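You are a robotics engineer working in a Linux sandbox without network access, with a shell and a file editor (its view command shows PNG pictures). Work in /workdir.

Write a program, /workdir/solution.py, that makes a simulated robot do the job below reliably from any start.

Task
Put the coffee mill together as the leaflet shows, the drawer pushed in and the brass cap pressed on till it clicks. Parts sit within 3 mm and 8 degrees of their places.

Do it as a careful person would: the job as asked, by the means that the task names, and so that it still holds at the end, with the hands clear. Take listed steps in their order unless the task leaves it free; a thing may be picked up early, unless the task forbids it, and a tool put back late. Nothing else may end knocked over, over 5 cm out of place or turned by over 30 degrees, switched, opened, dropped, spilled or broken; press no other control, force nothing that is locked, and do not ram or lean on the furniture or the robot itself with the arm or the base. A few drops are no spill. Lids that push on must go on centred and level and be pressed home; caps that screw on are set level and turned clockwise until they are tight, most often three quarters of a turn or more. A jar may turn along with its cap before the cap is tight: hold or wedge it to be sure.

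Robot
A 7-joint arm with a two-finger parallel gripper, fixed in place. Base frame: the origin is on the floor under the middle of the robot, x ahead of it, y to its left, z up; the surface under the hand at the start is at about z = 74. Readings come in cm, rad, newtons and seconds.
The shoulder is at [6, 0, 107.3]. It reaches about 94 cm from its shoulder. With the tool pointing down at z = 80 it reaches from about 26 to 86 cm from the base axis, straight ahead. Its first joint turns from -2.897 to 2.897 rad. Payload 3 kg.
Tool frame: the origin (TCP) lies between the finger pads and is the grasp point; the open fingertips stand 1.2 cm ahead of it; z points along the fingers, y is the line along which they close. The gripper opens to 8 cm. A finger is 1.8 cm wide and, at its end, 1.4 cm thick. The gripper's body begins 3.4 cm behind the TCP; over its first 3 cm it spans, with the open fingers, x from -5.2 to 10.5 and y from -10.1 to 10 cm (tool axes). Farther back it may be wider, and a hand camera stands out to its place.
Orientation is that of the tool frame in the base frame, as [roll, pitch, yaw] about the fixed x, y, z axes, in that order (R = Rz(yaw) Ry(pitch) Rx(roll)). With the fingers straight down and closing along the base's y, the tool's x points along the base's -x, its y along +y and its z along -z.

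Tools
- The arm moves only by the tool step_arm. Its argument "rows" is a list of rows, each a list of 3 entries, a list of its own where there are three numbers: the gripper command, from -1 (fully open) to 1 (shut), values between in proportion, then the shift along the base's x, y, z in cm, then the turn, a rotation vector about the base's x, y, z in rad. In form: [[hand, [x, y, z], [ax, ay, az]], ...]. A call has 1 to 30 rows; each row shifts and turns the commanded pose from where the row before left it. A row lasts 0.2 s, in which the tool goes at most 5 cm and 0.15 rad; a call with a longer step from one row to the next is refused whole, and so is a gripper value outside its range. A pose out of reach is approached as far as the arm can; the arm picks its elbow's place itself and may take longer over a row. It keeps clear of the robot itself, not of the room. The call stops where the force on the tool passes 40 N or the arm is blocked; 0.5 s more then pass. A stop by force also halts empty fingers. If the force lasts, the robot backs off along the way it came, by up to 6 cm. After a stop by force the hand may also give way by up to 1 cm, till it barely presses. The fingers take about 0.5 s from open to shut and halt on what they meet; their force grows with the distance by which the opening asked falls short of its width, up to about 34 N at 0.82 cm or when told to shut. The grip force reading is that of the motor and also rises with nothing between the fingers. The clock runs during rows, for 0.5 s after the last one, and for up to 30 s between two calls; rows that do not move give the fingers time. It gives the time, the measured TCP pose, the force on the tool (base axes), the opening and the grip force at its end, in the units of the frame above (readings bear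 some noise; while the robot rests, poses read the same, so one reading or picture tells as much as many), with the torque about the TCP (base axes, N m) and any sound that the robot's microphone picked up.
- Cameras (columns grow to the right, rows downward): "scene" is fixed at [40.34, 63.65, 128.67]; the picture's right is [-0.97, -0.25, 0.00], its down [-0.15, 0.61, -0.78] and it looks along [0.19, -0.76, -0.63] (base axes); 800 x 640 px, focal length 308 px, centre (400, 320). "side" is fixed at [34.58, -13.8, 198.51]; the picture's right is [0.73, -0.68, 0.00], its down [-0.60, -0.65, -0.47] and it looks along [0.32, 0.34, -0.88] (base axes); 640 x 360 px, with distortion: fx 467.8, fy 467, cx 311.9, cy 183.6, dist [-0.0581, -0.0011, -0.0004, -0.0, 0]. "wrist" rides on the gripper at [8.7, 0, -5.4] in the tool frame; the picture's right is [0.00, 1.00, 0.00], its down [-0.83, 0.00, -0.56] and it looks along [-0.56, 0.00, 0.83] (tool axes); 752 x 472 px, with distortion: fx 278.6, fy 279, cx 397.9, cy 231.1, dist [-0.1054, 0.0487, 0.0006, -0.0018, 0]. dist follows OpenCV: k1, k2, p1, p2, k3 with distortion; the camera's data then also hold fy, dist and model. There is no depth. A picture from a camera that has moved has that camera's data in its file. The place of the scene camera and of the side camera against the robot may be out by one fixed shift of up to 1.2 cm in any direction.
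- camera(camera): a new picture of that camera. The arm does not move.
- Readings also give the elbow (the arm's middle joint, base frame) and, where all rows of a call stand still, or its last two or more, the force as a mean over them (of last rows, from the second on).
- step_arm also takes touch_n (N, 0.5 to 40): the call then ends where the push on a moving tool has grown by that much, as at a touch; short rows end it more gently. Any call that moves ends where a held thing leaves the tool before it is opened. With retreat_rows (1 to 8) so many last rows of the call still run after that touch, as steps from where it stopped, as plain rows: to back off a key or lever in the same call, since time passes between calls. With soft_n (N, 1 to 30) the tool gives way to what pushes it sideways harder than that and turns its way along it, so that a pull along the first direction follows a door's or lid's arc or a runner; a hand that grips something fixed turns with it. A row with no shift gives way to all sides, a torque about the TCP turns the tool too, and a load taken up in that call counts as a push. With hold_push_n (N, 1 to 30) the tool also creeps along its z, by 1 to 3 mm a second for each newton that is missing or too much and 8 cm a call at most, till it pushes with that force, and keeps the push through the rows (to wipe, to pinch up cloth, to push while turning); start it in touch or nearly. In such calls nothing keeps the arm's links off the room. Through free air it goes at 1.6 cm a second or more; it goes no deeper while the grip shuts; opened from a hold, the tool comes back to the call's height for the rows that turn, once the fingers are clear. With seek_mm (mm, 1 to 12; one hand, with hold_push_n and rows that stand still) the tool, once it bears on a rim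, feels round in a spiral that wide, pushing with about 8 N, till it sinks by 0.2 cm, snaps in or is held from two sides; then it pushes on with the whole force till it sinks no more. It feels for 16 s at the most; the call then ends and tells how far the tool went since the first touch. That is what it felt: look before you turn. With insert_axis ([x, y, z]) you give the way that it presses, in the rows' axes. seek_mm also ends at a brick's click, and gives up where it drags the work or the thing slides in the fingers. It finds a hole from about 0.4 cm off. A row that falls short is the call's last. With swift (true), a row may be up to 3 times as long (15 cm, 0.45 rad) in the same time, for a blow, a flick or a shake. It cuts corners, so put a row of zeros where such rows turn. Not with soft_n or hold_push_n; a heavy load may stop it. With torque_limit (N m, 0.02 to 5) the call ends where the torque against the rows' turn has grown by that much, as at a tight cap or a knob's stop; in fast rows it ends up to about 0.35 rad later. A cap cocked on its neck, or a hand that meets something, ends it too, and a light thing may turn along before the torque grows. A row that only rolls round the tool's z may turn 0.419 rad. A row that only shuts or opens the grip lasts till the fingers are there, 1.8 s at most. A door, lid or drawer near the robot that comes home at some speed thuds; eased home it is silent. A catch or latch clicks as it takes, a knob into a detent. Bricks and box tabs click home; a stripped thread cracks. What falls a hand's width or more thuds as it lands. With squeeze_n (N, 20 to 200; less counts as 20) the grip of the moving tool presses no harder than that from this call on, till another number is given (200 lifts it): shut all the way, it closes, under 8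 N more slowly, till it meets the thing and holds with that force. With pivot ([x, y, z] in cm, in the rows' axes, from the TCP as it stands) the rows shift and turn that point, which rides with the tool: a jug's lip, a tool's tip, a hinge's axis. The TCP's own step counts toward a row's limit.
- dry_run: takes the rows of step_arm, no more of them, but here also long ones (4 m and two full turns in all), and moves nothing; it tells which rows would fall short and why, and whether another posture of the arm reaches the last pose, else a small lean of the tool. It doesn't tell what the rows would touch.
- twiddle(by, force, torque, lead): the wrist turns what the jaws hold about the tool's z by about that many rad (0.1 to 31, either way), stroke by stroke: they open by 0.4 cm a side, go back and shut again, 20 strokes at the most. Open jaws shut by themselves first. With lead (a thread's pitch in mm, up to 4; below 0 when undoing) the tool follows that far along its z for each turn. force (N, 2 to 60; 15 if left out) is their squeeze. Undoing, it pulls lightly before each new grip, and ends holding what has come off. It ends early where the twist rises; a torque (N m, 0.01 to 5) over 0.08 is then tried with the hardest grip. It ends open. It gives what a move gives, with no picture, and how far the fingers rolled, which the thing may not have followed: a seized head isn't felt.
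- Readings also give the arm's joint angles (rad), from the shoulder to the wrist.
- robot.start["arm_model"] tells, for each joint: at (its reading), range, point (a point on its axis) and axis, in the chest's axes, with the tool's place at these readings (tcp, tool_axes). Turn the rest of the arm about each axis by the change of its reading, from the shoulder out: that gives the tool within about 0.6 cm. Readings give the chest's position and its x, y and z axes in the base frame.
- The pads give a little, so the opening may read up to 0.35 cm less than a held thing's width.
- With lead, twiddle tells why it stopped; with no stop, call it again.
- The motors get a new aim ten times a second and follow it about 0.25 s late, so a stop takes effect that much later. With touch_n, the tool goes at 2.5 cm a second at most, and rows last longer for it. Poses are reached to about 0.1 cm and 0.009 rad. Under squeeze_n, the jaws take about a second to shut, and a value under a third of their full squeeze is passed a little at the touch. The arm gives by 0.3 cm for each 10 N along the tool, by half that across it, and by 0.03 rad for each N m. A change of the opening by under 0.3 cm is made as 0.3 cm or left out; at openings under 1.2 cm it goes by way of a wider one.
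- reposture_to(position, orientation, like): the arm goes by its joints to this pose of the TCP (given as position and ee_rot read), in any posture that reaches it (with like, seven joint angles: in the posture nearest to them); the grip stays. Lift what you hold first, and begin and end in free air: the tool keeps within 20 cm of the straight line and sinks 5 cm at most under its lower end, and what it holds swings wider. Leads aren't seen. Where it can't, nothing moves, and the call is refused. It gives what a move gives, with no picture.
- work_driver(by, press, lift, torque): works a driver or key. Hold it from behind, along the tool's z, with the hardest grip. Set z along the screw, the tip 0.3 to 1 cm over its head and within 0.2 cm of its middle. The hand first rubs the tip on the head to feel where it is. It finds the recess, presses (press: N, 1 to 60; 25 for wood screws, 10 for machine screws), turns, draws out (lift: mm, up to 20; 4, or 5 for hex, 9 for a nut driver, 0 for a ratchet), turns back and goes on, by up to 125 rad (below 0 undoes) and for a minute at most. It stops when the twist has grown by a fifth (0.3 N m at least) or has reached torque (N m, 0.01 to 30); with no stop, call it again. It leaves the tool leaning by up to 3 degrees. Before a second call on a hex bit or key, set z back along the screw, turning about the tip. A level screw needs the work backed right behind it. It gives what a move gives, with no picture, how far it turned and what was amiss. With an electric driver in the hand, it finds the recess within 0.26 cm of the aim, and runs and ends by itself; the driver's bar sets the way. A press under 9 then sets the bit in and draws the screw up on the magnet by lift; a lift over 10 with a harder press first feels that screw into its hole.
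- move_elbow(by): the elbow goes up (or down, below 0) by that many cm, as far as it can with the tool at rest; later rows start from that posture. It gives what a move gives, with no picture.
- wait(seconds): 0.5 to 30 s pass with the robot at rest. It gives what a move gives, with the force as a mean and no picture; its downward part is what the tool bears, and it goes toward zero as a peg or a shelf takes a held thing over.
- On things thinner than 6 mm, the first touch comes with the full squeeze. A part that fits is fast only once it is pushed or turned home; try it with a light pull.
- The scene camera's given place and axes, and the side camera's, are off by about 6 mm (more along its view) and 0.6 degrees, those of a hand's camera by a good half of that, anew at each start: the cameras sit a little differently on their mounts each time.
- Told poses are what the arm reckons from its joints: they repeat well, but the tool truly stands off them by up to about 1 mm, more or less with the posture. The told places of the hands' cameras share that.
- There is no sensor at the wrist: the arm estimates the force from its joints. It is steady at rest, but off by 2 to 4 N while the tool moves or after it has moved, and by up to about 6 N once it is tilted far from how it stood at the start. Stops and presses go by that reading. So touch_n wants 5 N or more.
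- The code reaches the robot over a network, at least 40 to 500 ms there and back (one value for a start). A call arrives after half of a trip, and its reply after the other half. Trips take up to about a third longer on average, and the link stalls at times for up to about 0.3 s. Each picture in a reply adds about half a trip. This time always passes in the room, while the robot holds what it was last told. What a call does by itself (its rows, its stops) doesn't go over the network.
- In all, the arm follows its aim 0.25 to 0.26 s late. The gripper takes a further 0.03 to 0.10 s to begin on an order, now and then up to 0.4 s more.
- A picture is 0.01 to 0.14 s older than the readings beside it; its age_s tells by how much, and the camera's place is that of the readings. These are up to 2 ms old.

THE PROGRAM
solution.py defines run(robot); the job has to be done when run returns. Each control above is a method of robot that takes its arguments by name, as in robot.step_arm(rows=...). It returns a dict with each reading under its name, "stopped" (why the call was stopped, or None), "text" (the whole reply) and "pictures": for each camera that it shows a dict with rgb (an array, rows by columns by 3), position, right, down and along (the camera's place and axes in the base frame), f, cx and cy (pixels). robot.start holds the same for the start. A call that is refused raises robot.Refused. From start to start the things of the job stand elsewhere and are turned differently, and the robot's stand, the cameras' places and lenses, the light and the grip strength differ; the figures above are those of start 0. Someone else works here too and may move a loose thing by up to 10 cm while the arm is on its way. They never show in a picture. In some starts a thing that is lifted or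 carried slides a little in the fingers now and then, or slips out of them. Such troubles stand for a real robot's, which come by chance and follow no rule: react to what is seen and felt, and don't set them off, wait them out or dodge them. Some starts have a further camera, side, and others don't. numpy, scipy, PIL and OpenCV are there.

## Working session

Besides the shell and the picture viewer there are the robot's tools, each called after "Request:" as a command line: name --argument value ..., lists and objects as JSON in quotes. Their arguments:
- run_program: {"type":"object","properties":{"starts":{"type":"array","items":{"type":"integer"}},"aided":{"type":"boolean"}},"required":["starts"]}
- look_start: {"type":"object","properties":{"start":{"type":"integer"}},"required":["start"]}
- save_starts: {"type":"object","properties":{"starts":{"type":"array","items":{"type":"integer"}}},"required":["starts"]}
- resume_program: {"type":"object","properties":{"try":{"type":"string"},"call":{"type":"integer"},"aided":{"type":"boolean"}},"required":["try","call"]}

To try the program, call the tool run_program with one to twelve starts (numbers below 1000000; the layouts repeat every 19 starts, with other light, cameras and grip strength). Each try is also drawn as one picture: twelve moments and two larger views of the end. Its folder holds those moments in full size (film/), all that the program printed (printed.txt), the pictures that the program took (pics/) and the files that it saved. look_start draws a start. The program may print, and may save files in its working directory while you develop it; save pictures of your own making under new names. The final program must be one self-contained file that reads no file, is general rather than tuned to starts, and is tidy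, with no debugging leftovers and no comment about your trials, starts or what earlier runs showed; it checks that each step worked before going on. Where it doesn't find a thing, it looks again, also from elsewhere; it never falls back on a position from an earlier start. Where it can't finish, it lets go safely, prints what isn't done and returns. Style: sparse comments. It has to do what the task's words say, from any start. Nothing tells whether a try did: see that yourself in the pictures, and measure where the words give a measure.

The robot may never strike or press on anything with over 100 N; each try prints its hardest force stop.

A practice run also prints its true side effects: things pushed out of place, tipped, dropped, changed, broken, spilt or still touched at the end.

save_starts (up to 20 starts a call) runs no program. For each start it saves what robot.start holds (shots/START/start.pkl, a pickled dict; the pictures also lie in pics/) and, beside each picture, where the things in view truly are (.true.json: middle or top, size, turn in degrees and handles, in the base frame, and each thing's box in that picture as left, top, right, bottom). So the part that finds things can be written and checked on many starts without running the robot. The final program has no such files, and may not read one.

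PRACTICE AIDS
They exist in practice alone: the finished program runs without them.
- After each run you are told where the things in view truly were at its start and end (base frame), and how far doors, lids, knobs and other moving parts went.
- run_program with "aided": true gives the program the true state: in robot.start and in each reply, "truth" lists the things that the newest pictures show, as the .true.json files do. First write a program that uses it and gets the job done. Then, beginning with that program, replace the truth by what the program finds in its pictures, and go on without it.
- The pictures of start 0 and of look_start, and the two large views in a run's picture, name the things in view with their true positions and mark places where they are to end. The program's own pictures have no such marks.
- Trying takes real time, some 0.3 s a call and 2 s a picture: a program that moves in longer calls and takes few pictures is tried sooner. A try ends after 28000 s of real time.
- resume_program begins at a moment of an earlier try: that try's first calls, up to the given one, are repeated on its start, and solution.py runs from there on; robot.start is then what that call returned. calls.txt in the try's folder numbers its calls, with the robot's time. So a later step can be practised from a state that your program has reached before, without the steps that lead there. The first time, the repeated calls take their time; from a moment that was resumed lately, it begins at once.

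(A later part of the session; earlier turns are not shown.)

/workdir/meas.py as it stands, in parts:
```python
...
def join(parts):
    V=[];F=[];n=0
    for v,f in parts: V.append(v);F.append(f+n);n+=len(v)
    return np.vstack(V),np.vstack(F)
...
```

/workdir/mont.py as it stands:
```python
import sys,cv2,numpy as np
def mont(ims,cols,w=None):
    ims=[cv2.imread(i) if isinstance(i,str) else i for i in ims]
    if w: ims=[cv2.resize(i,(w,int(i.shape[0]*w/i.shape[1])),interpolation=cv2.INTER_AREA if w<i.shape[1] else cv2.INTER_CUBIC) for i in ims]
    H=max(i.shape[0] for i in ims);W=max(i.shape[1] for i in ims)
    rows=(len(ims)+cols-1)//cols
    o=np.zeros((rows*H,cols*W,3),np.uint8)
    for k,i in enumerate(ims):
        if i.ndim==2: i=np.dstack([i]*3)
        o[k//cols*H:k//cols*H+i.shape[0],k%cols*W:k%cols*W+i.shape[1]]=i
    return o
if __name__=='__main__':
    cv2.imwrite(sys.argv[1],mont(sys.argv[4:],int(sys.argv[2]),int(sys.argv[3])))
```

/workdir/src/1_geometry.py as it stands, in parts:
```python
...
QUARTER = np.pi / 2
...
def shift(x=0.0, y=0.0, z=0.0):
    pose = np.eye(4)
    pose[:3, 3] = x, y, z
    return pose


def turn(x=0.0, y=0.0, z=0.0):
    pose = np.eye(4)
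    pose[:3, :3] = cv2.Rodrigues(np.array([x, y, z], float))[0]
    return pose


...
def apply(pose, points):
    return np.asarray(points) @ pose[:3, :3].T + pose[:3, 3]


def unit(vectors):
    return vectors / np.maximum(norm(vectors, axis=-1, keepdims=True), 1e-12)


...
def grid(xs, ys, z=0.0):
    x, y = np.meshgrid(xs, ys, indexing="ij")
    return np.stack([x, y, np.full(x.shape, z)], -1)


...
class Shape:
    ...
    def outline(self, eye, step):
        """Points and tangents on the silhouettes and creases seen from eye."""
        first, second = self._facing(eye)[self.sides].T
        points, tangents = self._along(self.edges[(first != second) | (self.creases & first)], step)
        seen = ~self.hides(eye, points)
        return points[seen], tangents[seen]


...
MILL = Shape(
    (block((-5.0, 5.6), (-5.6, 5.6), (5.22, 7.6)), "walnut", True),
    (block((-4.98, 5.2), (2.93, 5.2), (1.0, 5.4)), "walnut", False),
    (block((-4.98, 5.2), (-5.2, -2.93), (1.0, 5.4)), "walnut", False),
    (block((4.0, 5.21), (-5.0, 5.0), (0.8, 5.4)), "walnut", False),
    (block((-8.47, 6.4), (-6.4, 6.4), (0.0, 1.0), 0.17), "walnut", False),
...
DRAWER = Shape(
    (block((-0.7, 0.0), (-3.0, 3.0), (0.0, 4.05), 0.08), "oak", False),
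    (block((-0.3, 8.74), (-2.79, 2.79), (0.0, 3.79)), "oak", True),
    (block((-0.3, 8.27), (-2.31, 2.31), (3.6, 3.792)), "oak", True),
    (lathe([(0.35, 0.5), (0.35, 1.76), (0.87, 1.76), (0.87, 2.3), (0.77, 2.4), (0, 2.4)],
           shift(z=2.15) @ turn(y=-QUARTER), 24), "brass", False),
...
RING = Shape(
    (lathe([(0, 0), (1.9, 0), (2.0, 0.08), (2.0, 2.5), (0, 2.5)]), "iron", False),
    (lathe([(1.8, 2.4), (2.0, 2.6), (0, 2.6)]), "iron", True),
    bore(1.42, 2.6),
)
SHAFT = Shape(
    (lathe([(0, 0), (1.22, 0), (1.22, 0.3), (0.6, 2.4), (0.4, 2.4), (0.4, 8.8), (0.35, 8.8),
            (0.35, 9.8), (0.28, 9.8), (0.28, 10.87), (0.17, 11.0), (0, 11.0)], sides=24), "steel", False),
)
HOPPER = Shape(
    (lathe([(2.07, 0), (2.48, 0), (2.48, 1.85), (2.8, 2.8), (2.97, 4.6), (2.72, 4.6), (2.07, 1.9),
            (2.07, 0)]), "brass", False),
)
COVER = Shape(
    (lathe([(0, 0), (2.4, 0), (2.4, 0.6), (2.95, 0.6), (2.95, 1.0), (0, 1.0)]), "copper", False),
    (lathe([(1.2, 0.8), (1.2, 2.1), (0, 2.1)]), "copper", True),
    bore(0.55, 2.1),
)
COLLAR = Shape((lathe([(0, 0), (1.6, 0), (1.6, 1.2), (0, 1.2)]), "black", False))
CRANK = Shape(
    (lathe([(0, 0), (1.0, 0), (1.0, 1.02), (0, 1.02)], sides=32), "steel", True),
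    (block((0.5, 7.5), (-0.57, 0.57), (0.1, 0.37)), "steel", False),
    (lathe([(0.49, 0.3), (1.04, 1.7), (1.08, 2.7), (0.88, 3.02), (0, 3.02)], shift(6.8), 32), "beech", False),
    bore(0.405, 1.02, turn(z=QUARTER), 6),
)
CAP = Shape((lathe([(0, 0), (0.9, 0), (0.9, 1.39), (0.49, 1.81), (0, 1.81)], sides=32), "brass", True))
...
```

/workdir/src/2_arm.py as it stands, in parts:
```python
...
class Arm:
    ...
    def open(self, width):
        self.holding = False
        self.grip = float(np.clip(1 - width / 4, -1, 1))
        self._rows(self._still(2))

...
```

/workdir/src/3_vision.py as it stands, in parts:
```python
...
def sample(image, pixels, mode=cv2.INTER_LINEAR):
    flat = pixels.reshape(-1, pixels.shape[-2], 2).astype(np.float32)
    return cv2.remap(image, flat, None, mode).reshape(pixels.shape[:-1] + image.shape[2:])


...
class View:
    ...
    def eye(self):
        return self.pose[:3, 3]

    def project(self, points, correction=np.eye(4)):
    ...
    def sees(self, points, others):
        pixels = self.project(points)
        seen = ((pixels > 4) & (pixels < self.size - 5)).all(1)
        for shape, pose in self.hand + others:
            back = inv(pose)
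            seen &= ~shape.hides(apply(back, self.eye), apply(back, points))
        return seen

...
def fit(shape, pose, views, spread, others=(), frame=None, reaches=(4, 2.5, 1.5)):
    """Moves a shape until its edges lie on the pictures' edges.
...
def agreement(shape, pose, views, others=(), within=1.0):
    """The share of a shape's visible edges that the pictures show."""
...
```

```bash
cd /workdir && cat > lib.py <<'E'
import glob,pickle,sys,os
_src=''.join(open(f).read() for f in sorted(glob.glob('/workdir/src/*.py')))
exec(compile(_src,'SRC','exec'))
open('/tmp/SRC.py','w').write(_src)
from mont import mont
np.set_printoptions(precision=3,suppress=True,linewidth=170)
def load(run):
    log=pickle.load(open(f'/workdir/runs/{run}/log.pkl','rb'))
    for n,k,r,w in log:
        for p in r.get('pictures',{}).values(): p['rgb']=cv2.imdecode(p['rgb'],1)
    return log
def views_of(log,mount=np.eye(4)):
    out=[];last=None
    for n,k,r,w in log:
        if 'position' in r: last=r
        if 'wrist' in r.get('pictures',{}):
            T=shift(*last['position']);T[:3,:3]=Rotation.from_euler('xyz',last['ee_rot']).as_matrix()
            v=View(r['pictures']['wrist'],mount,T,last['opening']);v.truth=r.get('truth');v.where=w;out.append(v)
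    return out
E
cat > t1.py <<'E'
from lib import *
log=load('008_start6')
for n,k,r,w in log:
    if n=='note':print(k)
    if 'wrist' in r.get('pictures',{}):
        p=r['pictures']['wrist'];print({a:b for a,b in p.items() if a!='rgb'})
print(log[0][2]['truth'])
E
python3 t1.py; cat runs/008_*/printed.txt
```

```text
{'position': array([ 15.41, -33.41, 108.82]), 'right': array([ 0.   ,  1.   , -0.001]), 'down': array([0.827, 0.   , 0.562]), 'along': array([ 0.562, -0.001, -0.827]), 'f': 278.6, 'cx': 397.9, 'cy': 231.1, 'fy': 279.0, 'dist': array([-0.105,  0.049,  0.001, -0.002,  0.   ]), 'model': 'radial', 'age_s': 0.035}
{'position': array([ 47.55, -18.99, 107.18]), 'right': array([ 0.412,  0.911, -0.001]), 'down': array([ 0.752, -0.34 ,  0.565]), 'along': array([ 0.514, -0.234, -0.825]), 'f': 278.6, 'cx': 397.9, 'cy': 231.1, 'fy': 279.0, 'dist': array([-0.105,  0.049,  0.001, -0.002,  0.   ]), 'model': 'radial', 'age_s': 0.042}
{'position': array([ 56.9 , -19.47, 105.33]), 'right': array([ 0.966, -0.259,  0.003]), 'down': array([-0.215, -0.8  ,  0.561]), 'along': array([-0.143, -0.542, -0.828]), 'f': 278.6, 'cx': 397.9, 'cy': 231.1, 'fy': 279.0, 'dist': array([-0.105,  0.049,  0.001, -0.002,  0.   ]), 'model': 'radial', 'age_s': 0.034}
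{'position': array([ 58.37, -13.5 ,  95.29]), 'right': array([ 0.968, -0.252, -0.002]), 'down': array([-0.207, -0.801,  0.562]), 'along': array([-0.143, -0.543, -0.827]), 'f': 278.6, 'cx': 397.9, 'cy': 231.1, 'fy': 279.0, 'dist': array([-0.105,  0.049,  0.001, -0.002,  0.   ]), 'model': 'radial', 'age_s': 0.04}
{'position': array([ 46.05, -19.5 ,  94.36]), 'right': array([ 0.414,  0.91 , -0.   ]), 'down': array([ 0.754, -0.343,  0.56 ]), 'along': array([ 0.51 , -0.232, -0.828]), 'f': 278.6, 'cx': 397.9, 'cy': 231.1, 'fy': 279.0, 'dist': array([-0.105,  0.049,  0.001, -0.002,  0.   ]), 'model': 'radial', 'age_s': 0.018}
{'position': array([ 50.71, -33.28,  95.2 ]), 'right': array([-0.881,  0.472, -0.001]), 'down': array([0.39 , 0.729, 0.563]), 'along': array([ 0.266,  0.496, -0.826]), 'f': 278.6, 'cx': 397.9, 'cy': 231.1, 'fy': 279.0, 'dist': array([-0.105,  0.049,  0.001, -0.002,  0.   ]), 'model': 'radial', 'age_s': 0.027}
{'position': array([ 53.55, -28.01, 105.3 ]), 'right': array([-0.877,  0.481, -0.003]), 'down': array([0.396, 0.726, 0.562]), 'along': array([ 0.272,  0.492, -0.827]), 'f': 278.6, 'cx': 397.9, 'cy': 231.1, 'fy': 279.0, 'dist': array([-0.105,  0.049,  0.001, -0.002,  0.   ]), 'model': 'radial', 'age_s': 0.023}
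{'position': array([ 62.81, -28.87, 101.22]), 'right': array([-0.577, -0.817, -0.001]), 'down': array([-0.675,  0.476,  0.564]), 'along': array([-0.46 ,  0.326, -0.826]), 'f': 278.6, 'cx': 397.9, 'cy': 231.1, 'fy': 279.0, 'dist': array([-0.105,  0.049,  0.001, -0.002,  0.   ]), 'model': 'radial', 'age_s': 0.035}
('mill', array([[  1.   ,   0.002,   0.   ,  56.468],
       [ -0.002,   1.   ,   0.   , -24.02 ],
       [  0.   ,   0.   ,   1.   ,  74.003],
       [  0.   ,   0.   ,   0.   ,   1.   ]]), array([[ 1.   , -0.003, -0.   ,  0.155],
       [ 0.003,  1.   ,  0.008, -0.028],
       [ 0.   , -0.008,  1.   ,  0.858],
       [ 0.   ,  0.   ,  0.   ,  1.   ]]))
{'position': array([ 39.73,   0.09, 105.16]), 'right': array([0.007, 1.   , 0.001]), 'down': array([ 0.825, -0.007,  0.565]), 'along': array([ 0.565, -0.003, -0.825]), 'f': 278.6, 'cx': 397.9, 'cy': 231.1, 'fy': 279.0, 'dist': array([-0.105,  0.049,  0.001, -0.002,  0.   ]), 'model': 'radial', 'age_s': 0.03}
{'position': array([ 39.76, -48.07, 105.41]), 'right': array([ 0.004,  1.   , -0.002]), 'down': array([ 0.83 , -0.002,  0.558]), 'along': array([ 0.558, -0.004, -0.83 ]), 'f': 278.6, 'cx': 397.9, 'cy': 231.1, 'fy': 279.0, 'dist': array([-0.105,  0.049,  0.001, -0.002,  0.   ]), 'model': 'radial', 'age_s': 0.048}
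[{'name': 'mill drawer', 'centre': [61.0, -0.8, 76.0], 'size': [6.0, 11.2, 4.1], 'yaw': -19.0, 'tilt': 0, 'foot_top_z': [74.0, 78.1]}, {'name': 'ring burr', 'centre': [43.5, -2.2, 75.3], 'size': [4.0, 4.0, 2.6], 'yaw': 21.0, 'tilt': 0, 'foot_top_z': [74.0, 76.6]}, {'name': 'burr shaft', 'centre': [51.5, -6.6, 79.5], 'size': [2.5, 2.5, 11.0], 'yaw': -97.0, 'tilt': 0, 'foot_top_z': [74.0, 85.0]}, {'name': 'brass hopper', 'centre': [55.3, -43.1, 76.3], 'size': [6.0, 6.0, 4.6], 'yaw': 49.0, 'tilt': 0, 'foot_top_z': [74.0, 78.6]}, {'name': 'copper cover', 'centre': [42.0, -62.1, 75.0], 'size': [5.9, 5.9, 2.1], 'yaw': -69.0, 'tilt': 0, 'foot_top_z': [74.0, 76.1]}, {'name': 'black collar', 'centre': [47.3, -33.3, 74.6], 'size': [3.2, 3.2, 1.2], 'yaw': 139.0, 'tilt': 0, 'foot_top_z': [74.0, 75.2]}, {'name': 'crank', 'centre': [42.1, -13.6, 75.5], 'size': [8.8, 2.2, 3.0], 'yaw': 154.0, 'tilt': 0, 'foot_top_z': [74.0, 77.0]}, {'name': 'brass cap', 'centre': [56.4, -10.8, 74.9], 'size': [1.8, 1.8, 1.8], 'yaw': -128.0, 'tilt': 0, 'foot_top_z': [74.0, 75.8]}]
[0.77 0.44 0.44 0.43 0.35 0.79] [60.43 33.57 74.  ] 45.08 [0.429 0.301 0.068] [0.0017 0.0024 0.0042] [0.77, 0.9, 0.77, 0.84, 0.81, 0.85, 0.82]
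cpu 1
[0.79 0.79 0.78 0.38 0.36 0.63] [46.37 47.61 74.  ] 44.97 [-0.108  0.062  0.34 ] [-0.0095  0.0043  0.0001] [0.8, 0.86, 0.86, 0.86, 0.79, 0.9, 0.82]
cpu 1
[0.77 0.77 0.77 0.36 0.33 0.38] [61.46 -9.04 74.  ] -0.04 [ 0.087  0.201 -0.11 ] [-0.0038  0.0029  0.0102] [0.77, 0.86, 0.83, 0.86, 0.82, 0.87, 0.84]
cpu 1
[0.73 0.74 0.74 0.4  0.73 0.23] [ 61.59 -23.91  74.  ] 0.1 [-0.009  0.207  0.103] [-0.0062 -0.003   0.0024] [0.74, 0.86, 0.87, 0.87, 0.77, 0.84, 0.74]
cpu 1
[0.82 0.82 0.82 0.46 0.41 0.8 ] [ 71.52 -19.1   74.  ] -0.01 [ 0.129  0.168 -0.002] [-0.0033  0.001   0.0025] [0.84, 0.85, 0.76, 0.85, 0.75, 0.81, 0.73]
cpu 1
[0.82 0.82 0.37 0.83 0.43 0.36] [61.5  -8.93 74.  ] -0.11 [-0.184 -0.021 -0.1  ] [-0.0037 -0.0043 -0.0007] [0.82, 0.89, 0.8, 0.87, 0.82, 0.85, 0.77]
cpu 1
[0.8  0.8  0.39 0.4  0.8  0.37] [ 56.47 -24.02  74.  ] -0.12 [ 0.155 -0.028  0.858] [-0.0083 -0.0002  0.003 ] [0.81, 0.88, 0.88, 0.87, 0.84, 0.88, 0.84]
cpu 1
[0.83 0.83 0.41 0.42 0.83 0.33] [ 61.5  -14.01  74.  ] 0.08 [ 0.113 -0.113  0.517] [-0.0017  0.0074 -0.0031] [0.83, 0.83, 0.77, 0.82, 0.78, 0.84, 0.74]
cpu 1
[0.72 0.73 0.73 0.3  0.62 0.43] [46.35 47.72 73.99] 45.0 [ 0.112  0.01  -1.008] [-0.0081 -0.0013 -0.0046] [0.74, 0.85, 0.78, 0.8, 0.73, 0.86, 0.75]
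cpu 1
[0.83 0.83 0.83 0.37 0.83 0.35] [56.95 37.12 74.  ] 45.03 [-0.172  0.019  0.239] [-0.0039 -0.002  -0.0077] [0.83, 0.88, 0.81, 0.85, 0.75, 0.86, 0.74]
cpu 1
```

```bash
cd /workdir && cat >> lib.py <<'E'
SH={'mill drawer':DRAWER,'ring burr':RING,'burr shaft':SHAFT,'brass hopper':HOPPER,'copper cover':COVER,'black collar':COLLAR,'crank':CRANK,'brass cap':CAP}
def truepose(t):
    c=t['centre'];z=t['foot_top_z'][0];y=np.radians(t['yaw'])
    if t['name']=='mill drawer': return shift(c[0],c[1],z)@turn(z=y+QUARTER)@shift(-3.2)
    if t['name']=='crank': return shift(c[0],c[1],z)@turn(z=y)@shift(-3.42)
    return shift(c[0],c[1],z)@turn(z=y)
def alltruth(log):
    d={}
    for n,k,r,w in log:
        for t in r.get('truth',[]) or []:
            if t['name'] in SH: d.setdefault(t['name'],t)
    return d
def draw(v,items,S=1,img=None,col=(0,255,0)):
    if img is None: img=cv2.resize(np.clip(v.image,0,255).astype(np.uint8)[...,::-1],None,fx=S,fy=S,interpolation=cv2.INTER_CUBIC)
    for sh,T in items:
        p,_=v.outline(sh,T,[],spacing=2.5/S)
        if len(p):
            for q in v.project(apply(T,p)): cv2.circle(img,(int((q[0]+.5)*S),int((q[1]+.5)*S)),0 if S==1 else 1,col,-1)
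    return img
E
cat > t1.py <<'E'
from lib import *
for s in range(10):
    log=load(f'008_start{s}')
    _,M,mount=[k for n,k,r,w in log if n=='note'][0]
    V=views_of(log,mount);tr=alltruth(log)
    out=[]
    for name in ('ring burr','copper cover','black collar','brass cap','brass hopper'):
        if name not in tr: continue
        T=truepose(tr[name])
        for v in V[-2:]:
            if v.sees(T[None,:3,3]+[0,0,1],[(MILL,M)])[0]:
                F,_=fit(SH[name],T,[v],(1,1,0,0,0,0),[(MILL,M)]);out.append(np.r_[(F-T)[:2,3],norm(v.eye-T[:3,3]),agreement(SH[name],F,[v])])
    out=np.array(out);out=out[(out[:,2]<50)&(out[:,3]>.6)];print(s,mount[:3,3],len(out),out[:,:2].mean(0),abs(out[:,:2]).max(0))
E
python3 t1.py
```

```text
0 [0.429 0.301 0.068] 5 [-0.014  0.025] [0.079 0.105]
1 [-0.108  0.062  0.34 ] 5 [ 0.044 -0.097] [0.187 0.144]
2 [ 0.087  0.201 -0.11 ] 6 [-0.058 -0.027] [0.091 0.093]
3 [-0.009  0.207  0.103] 5 [0.102 0.107] [0.149 0.198]
4 [ 0.129  0.168 -0.002] 7 [ 0.055 -0.082] [0.094 0.113]
5 [-0.184 -0.021 -0.1  ] 6 [0.057 0.086] [0.137 0.197]
6 [ 0.155 -0.028  0.858] 6 [-0.021 -0.041] [0.091 0.08 ]
7 [ 0.113 -0.113  0.517] 3 [ 0.047 -0.007] [0.062 0.053]
8 [ 0.112  0.01  -1.008] 4 [0.057 0.072] [0.089 0.162]
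9 [-0.172  0.019  0.239] 5 [0.066 0.077] [0.187 0.126]
```

```bash
cd /workdir && cat > t1.py <<'E'
from lib import *
ims=[]
for s in (0,2,4,8):
    log=load(f'008_start{s}')
    P=[r['pictures']['wrist']['rgb'][...,::-1] for n,k,r,w in log if 'wrist' in r.get('pictures',{})]
    ims+=[P[1],P[-2],P[-1]]
cv2.imwrite('v/a.png',mont(ims,3,660))
E
python3 t1.py
```

```text
(no output)
```

View /workdir/v/a.png

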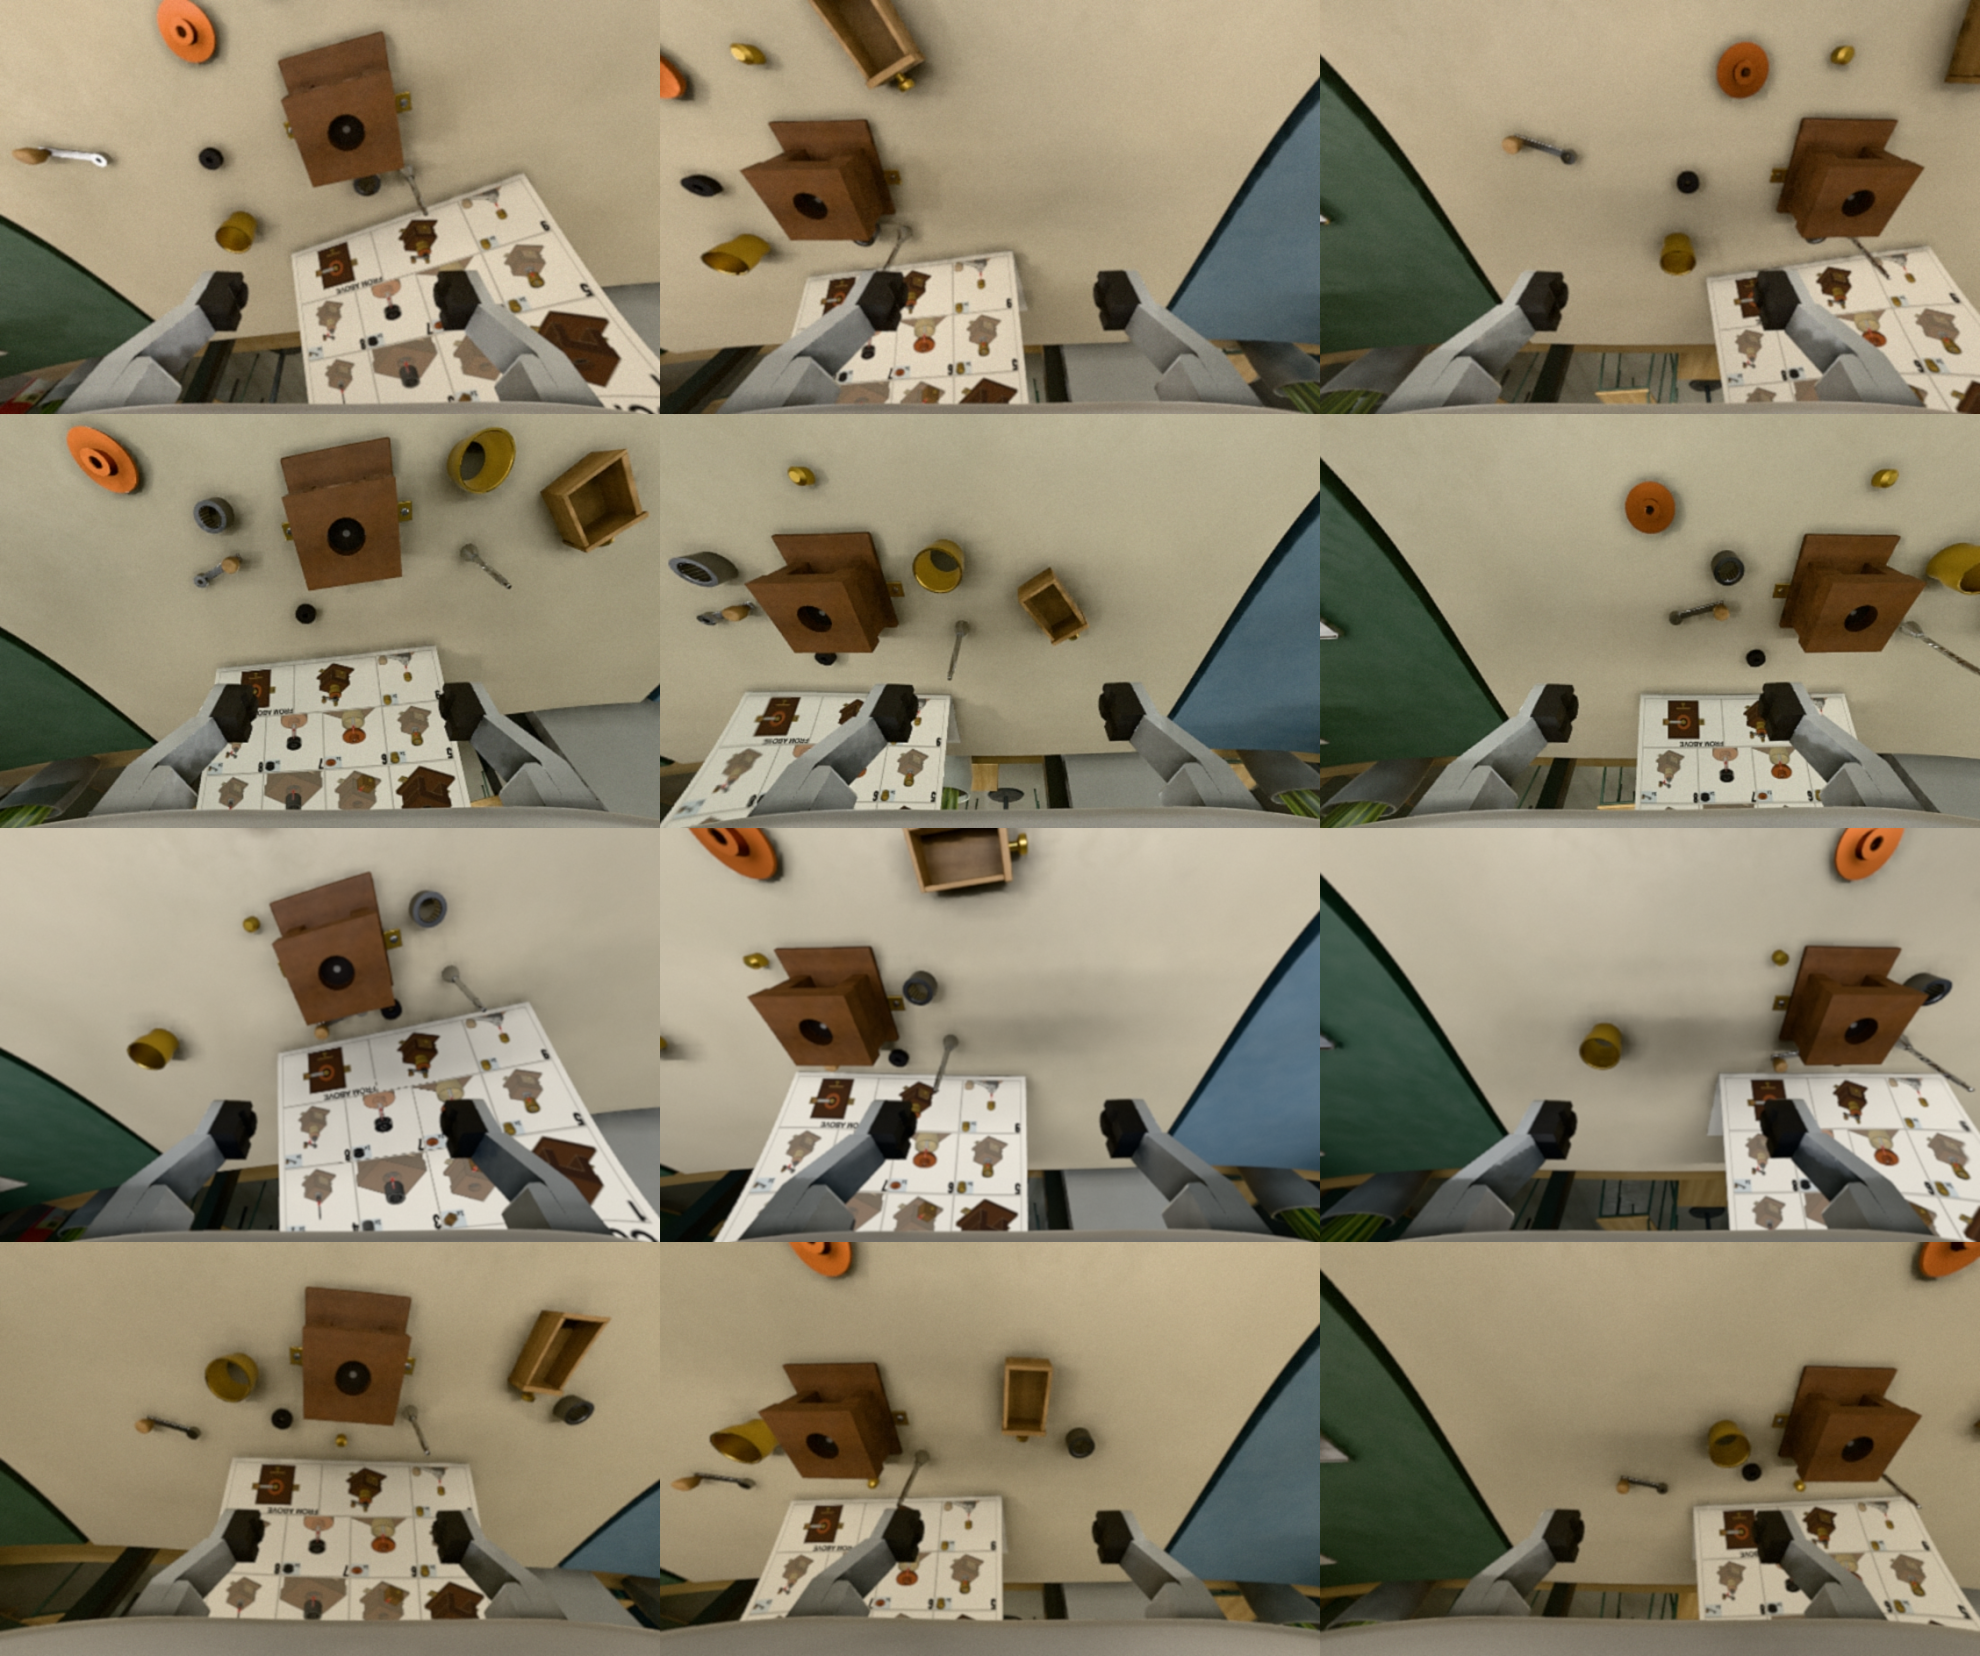

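```bash
cd /workdir && cat > t1.py <<'E'
from lib import *
import json
for s in range(19):
    d={}
    for f in glob.glob(f'shots/{s}/**/*.true.json',recursive=True):
        j=json.load(open(f))
        for t in (j if isinstance(j,list) else j.get('things',j)): d[t['name']]=t
    if s==0: print(list(d)); print([v for k,v in d.items() if k not in SH])
    st=pickle.load(open(f'shots/{s}/start.pkl','rb'))
    print(s,st['position'],' '.join(f"{k.split()[-1][:4]}{v['centre'][0]:.0f},{v['centre'][1]:.0f}" for k,v in d.items() if 'centre' in v))
E
python3 t1.py; ls runs/008_start0
```

```text
['mill drawer', 'ring burr', 'burr shaft', 'brass hopper', 'copper cover', 'black collar', 'crank', 'brass cap']
[]
0 [35.83, 43.02, 106.64] draw41,29 burr67,41 shaf63,46 hopp86,27 cove61,13 coll76,20 cran86,2 cap52,20
1 [18.95, 39.39, 111.12] draw39,64 burr30,60 shaf34,55 hopp34,33 cove52,25 coll59,51 cran70,23 cap59,44
2 [27.28, -30.31, 101.9] draw64,22 burr58,-25 shaf68,8 hopp57,7 cove50,-35 coll75,-18 cran65,-29 cap47,-8
3 [47.96, 7.64, 106.96] draw55,5 burr45,-27 shaf57,-11 hopp38,-39 cove72,-29 coll66,-40 cran55,-58 cap45,-40
4 [47.9, 7.95, 105.03] draw54,1 burr69,-7 shaf78,-4 hopp77,-53 cove53,-22 coll82,-14 cran81,-22 cap65,-28
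5 [47.55, -9.61, 102.5] draw38,4 burr46,-7 shaf58,10 hopp75,1 cove45,-23 coll63,-30 cran50,-43 cap72,-20
6 [24.12, -33.33, 103.55] draw61,-1 burr44,-2 shaf52,-7 hopp55,-43 cove42,-62 coll47,-33 cran42,-14 cap56,-11
7 [49.27, 19.26, 103.58] draw74,7 burr79,-11 shaf54,-2 hopp56,-38 cove39,-14 coll53,-52 cran52,-27 cap66,-39
8 [38.09, 28.16, 105.32] draw26,64 burr24,75 shaf44,59 hopp59,38 cove28,36 coll60,48 cran76,36 cap56,56
9 [47.91, -12.34, 100.91] draw30,46 burr41,70 shaf52,54 hopp72,36 cove70,24 coll73,12 cran73,2 cap78,40
10 [38.2, -27.44, 106.65] draw56,21 burr70,4 shaf54,9 hopp60,-28 cove50,-38 coll71,-23 cran45,-6 cap72,-16
11 [30.09, 47.24, 111.32] draw37,47 burr50,15 shaf60,42 hopp59,16 cove71,15 coll45,19 cran71,25 cap67,2
12 [51.13, -9.22, 103.04] draw57,46 burr34,26 shaf71,14 hopp49,-17 cove63,-4 coll53,26 cran68,6 cap56,-6
13 [34.4, 15.79, 111.73] draw68,8 burr54,-2 shaf63,-7 hopp77,-46 cove41,-18 coll73,-32 cran59,-34 cap41,-49
14 [38.11, 15.23, 109.6] draw36,34 burr51,23 shaf55,29 hopp66,22 cove41,18 coll54,-14 cran68,12 cap48,-0
15 [40.19, 8.36, 109.51] draw53,53 burr73,42 shaf42,42 hopp84,8 cove53,16 coll83,22 cran69,30 cap74,21
16 [40.67, 12.47, 110.67] draw46,63 burr40,44 shaf51,49 hopp71,29 cove79,15 coll47,24 cran65,18 cap44,30
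17 [35.38, 33.57, 111.46] draw45,20 burr44,-4 shaf65,8 hopp71,-30 cove51,3 coll38,-16 cran58,-22 cap77,-13
18 [-23.49, 33.65, 104.32] draw9,77 burr-11,76 shaf4,67 hopp47,59 cove7,53 coll27,49 cran23,78 cap10,44
calls.txt
film
film.png
log.pkl
pics
printed.txt
solution.py
```

```bash
cd /workdir && python3 mont.py v/a.png 3 660 $(for s in 0 2 4 8 13 18; do ls shots/$s/pics/*scene.png | head -1; done)
```

```text
(no output)
```

View /workdir/v/a.png

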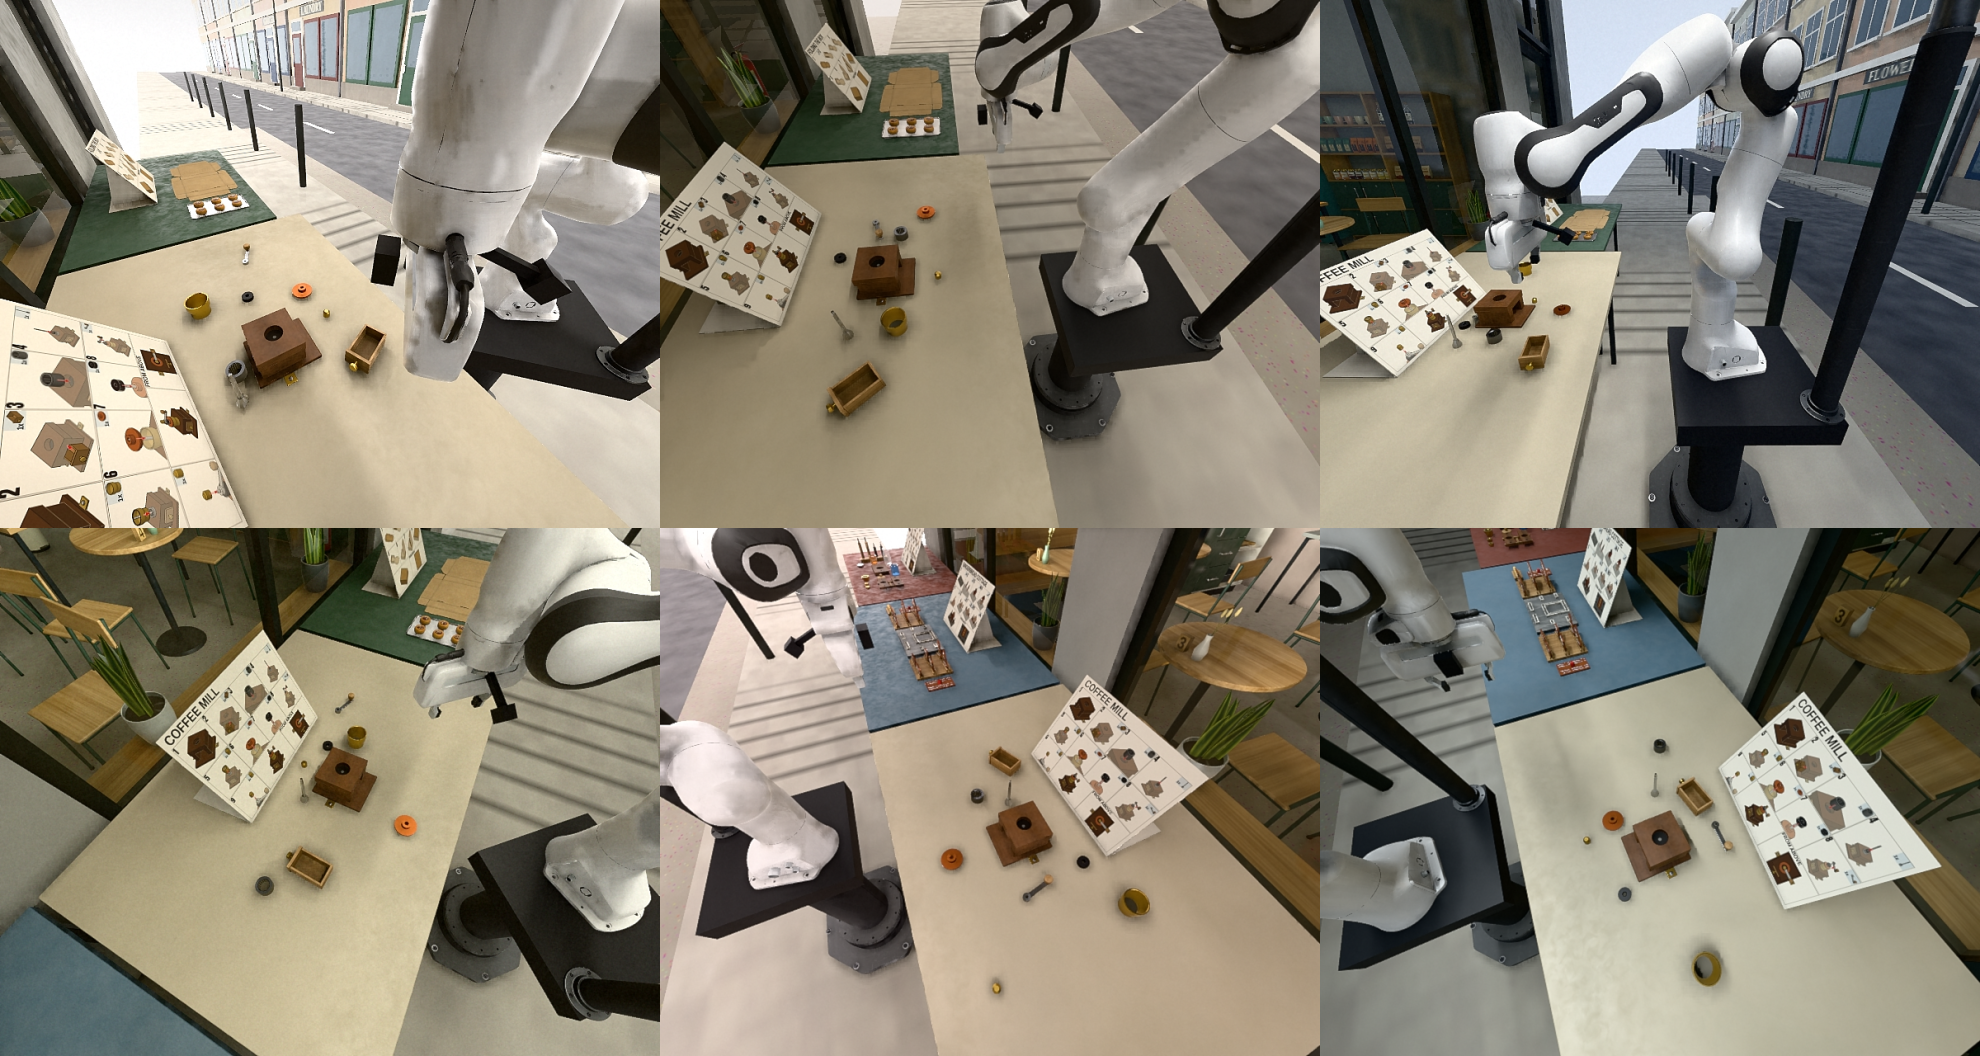

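```bash
cd /workdir && cat > t1.py <<'E'
from lib import *
data={}
for s in range(10):
    log=load(f'008_start{s}')
    _,M,mount=[k for n,k,r,w in log if n=='note'][0]
    V=views_of(log,mount)[1:];tr=alltruth(log)
    for v in V:
        g=apply(M,grid(np.arange(-22,14,2.),np.arange(-40,41,2.)).reshape(-1,3))
        g=g[v.sees(g,[(MILL,M)])]
        L=np.log(v.image+8)
        t=np.median(sample(L,v.project(g)),0)
        f=lambda c:np.c_[c[:,1],c[:,0]-c[:,1],c[:,1]-c[:,2]]
        data.setdefault('table',[]).append(f(sample(L,v.project(g))-t))
        if v is V[0]:print(s,np.exp(t)-8)
        for name,sh,T in [(n,SH[n],truepose(tr[n])) for n in tr]+[('mill',MILL,M)]:
            if norm(v.eye-T[:3,3])>45: continue
            P=apply(T,sh.skin);N=sh.skin_normals@T[:3,:3].T
            ok=((unit(v.eye-P)*N).sum(1)>0.4)
            ok&=np.random.rand(len(P))<600/len(P)
            ok[ok]=v.sees(P[ok]+N[ok]*.02,[(MILL,M),(sh,T)])
            for m in set(sh.skin_materials):
                k=ok&(sh.skin_materials==m)
                if k.any() and m: data.setdefault(name+':'+m,[]).append(f(sample(L,v.project(P[k]))-t))
for k,d in data.items():
    d=np.vstack(d);print(f'{k:22}',len(d),*[np.percentile(d[:,i],[3,16,50,84,97]).round(2) for i in range(3)])
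E
python3 t1.py
```

```text
0 [180.416 164.34  133.753]
1 [171.88  161.541 140.53 ]
2 [154.099 144.237 117.285]
3 [168.414 153.447 124.837]
4 [181.833 172.415 151.396]
5 [186.541 182.989 160.164]
6 [160.59  153.424 124.939]
7 [148.242 145.683 129.685]
8 [160.72  145.201 113.541]
9 [181.338 165.214 134.7  ]
table                  34911 [-1.05 -0.21  0.    0.07  0.12] [-0.02 -0.01  0.    0.01  0.26] [-0.03 -0.01  0.    0.02  0.9 ]
ring burr:iron         7376 [-1.92 -1.46 -1.1  -0.34  0.01] [-0.09 -0.06  0.01  0.06  0.11] [-0.19 -0.15  0.06  0.31  0.54]
burr shaft:steel       5160 [-0.9  -0.71 -0.52 -0.36 -0.2 ] [-0.03 -0.    0.01  0.03  0.07] [-0.06  0.01  0.05  0.11  0.22]
copper cover:copper    8439 [-1.92 -1.32 -0.7  -0.32 -0.17] [0.29 0.46 0.55 0.62 0.97] [0.19 0.41 0.75 1.18 1.41]
black collar:black     5230 [-2.67 -2.28 -1.91 -1.18 -0.8 ] [-0.12 -0.06  0.03  0.11  0.18] [-0.28 -0.18  0.03  0.29  0.51]
mill:brass             217 [-1.39 -1.   -0.61 -0.21  0.21] [-0.03  0.02  0.13  0.19  0.29] [-0.08  0.07  0.58  1.16  1.47]
mill:walnut            7228 [-2.3  -1.49 -0.98 -0.77 -0.64] [0.11 0.23 0.33 0.39 0.47] [0.05 0.17 0.43 0.71 0.97]
mill drawer:oak        6316 [-1.91 -1.44 -1.05 -0.63 -0.24] [0.13 0.2  0.27 0.34 0.42] [0.16 0.36 0.81 1.11 1.26]
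brass hopper:brass     7028 [-1.42 -1.12 -0.83 -0.54 -0.16] [0.08 0.17 0.2  0.28 0.36] [0.32 0.93 1.53 1.77 1.92]
brass cap:brass        5233 [-1.02 -0.84 -0.6  -0.2   0.17] [0.05 0.1  0.15 0.2  0.23] [0.21 0.47 0.96 1.53 1.76]
mill drawer:brass      115 [-1.2  -0.89 -0.61 -0.17  0.16] [0.05 0.1  0.16 0.21 0.26] [0.23 0.44 0.87 1.42 1.69]
crank:steel            2309 [-1.47 -1.14 -0.5   0.14  0.42] [-0.09 -0.06 -0.04  0.02  0.08] [-0.2  -0.16 -0.1   0.07  0.24]
crank:beech            1315 [-1.39 -0.99 -0.44 -0.17 -0.07] [0.09 0.15 0.18 0.24 0.28] [0.12 0.19 0.31 0.66 1.04]
```

```bash
cd /workdir && cat > t2.py <<'E'
from lib import *
ims=[]
for s in (0,2,4,8,5,6):
    log=load(f'008_start{s}')
    _,M,mount=[k for n,k,r,w in log if n=='note'][0]
    V=views_of(log,mount)[1:]
    # photo-consistency search of the board plane
    best=[]
    for x in np.arange(12,28,.5):
      for yaw in np.radians(np.arange(-10,10.1,2)):
        for lean in np.radians(np.arange(44,70,2)):
            T=M@shift(x)@turn(z=yaw)@turn(y=-lean)
            g=apply(T,grid(np.arange(1,15,1.),np.arange(-12,12.1,1.5)).reshape(-1,3))
            I=np.array([sample(v.image[...,2],v.project(g)) for v in (V[0],V[3],V[-1],V[-2])])
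            I=I/np.median(I,1)[:,None]
            d=np.sort(I,0); best.append((np.clip(1-d[-2],0,1).mean(),x,yaw,lean))
    b=max(best);print(s,b[0],b[1],np.degrees(b[2:]))
    T=M@shift(b[1])@turn(z=b[2])@turn(y=-b[3])
    g=apply(T,grid(np.arange(40,-5,-.1),np.arange(30,-30,-.1)))
    for v in (V[0],View(log[0][2]['pictures']['scene'])):
        im=sample(v.image,v.project(g)).clip(0,255).astype(np.uint8)[...,::-1].copy()
        im[::50,:]=(0,255,0);im[:,::50]=(0,255,0);ims.append(im)
cv2.imwrite('v/a.png',mont(ims,4,480))
E
time python3 t2.py
```

```text
0 0.19904648 19.0 [10. 62.]
2 0.14751334 22.5 [-4. 54.]
4 0.22584951 14.5 [-4. 66.]
8 0.19564198 17.0 [ 4. 64.]
5 0.1927087 23.0 [-4. 68.]
6 0.17366755 23.5 [-10.  60.]
real	0m28.946s
user	0m29.096s
sys	0m0.076s
```

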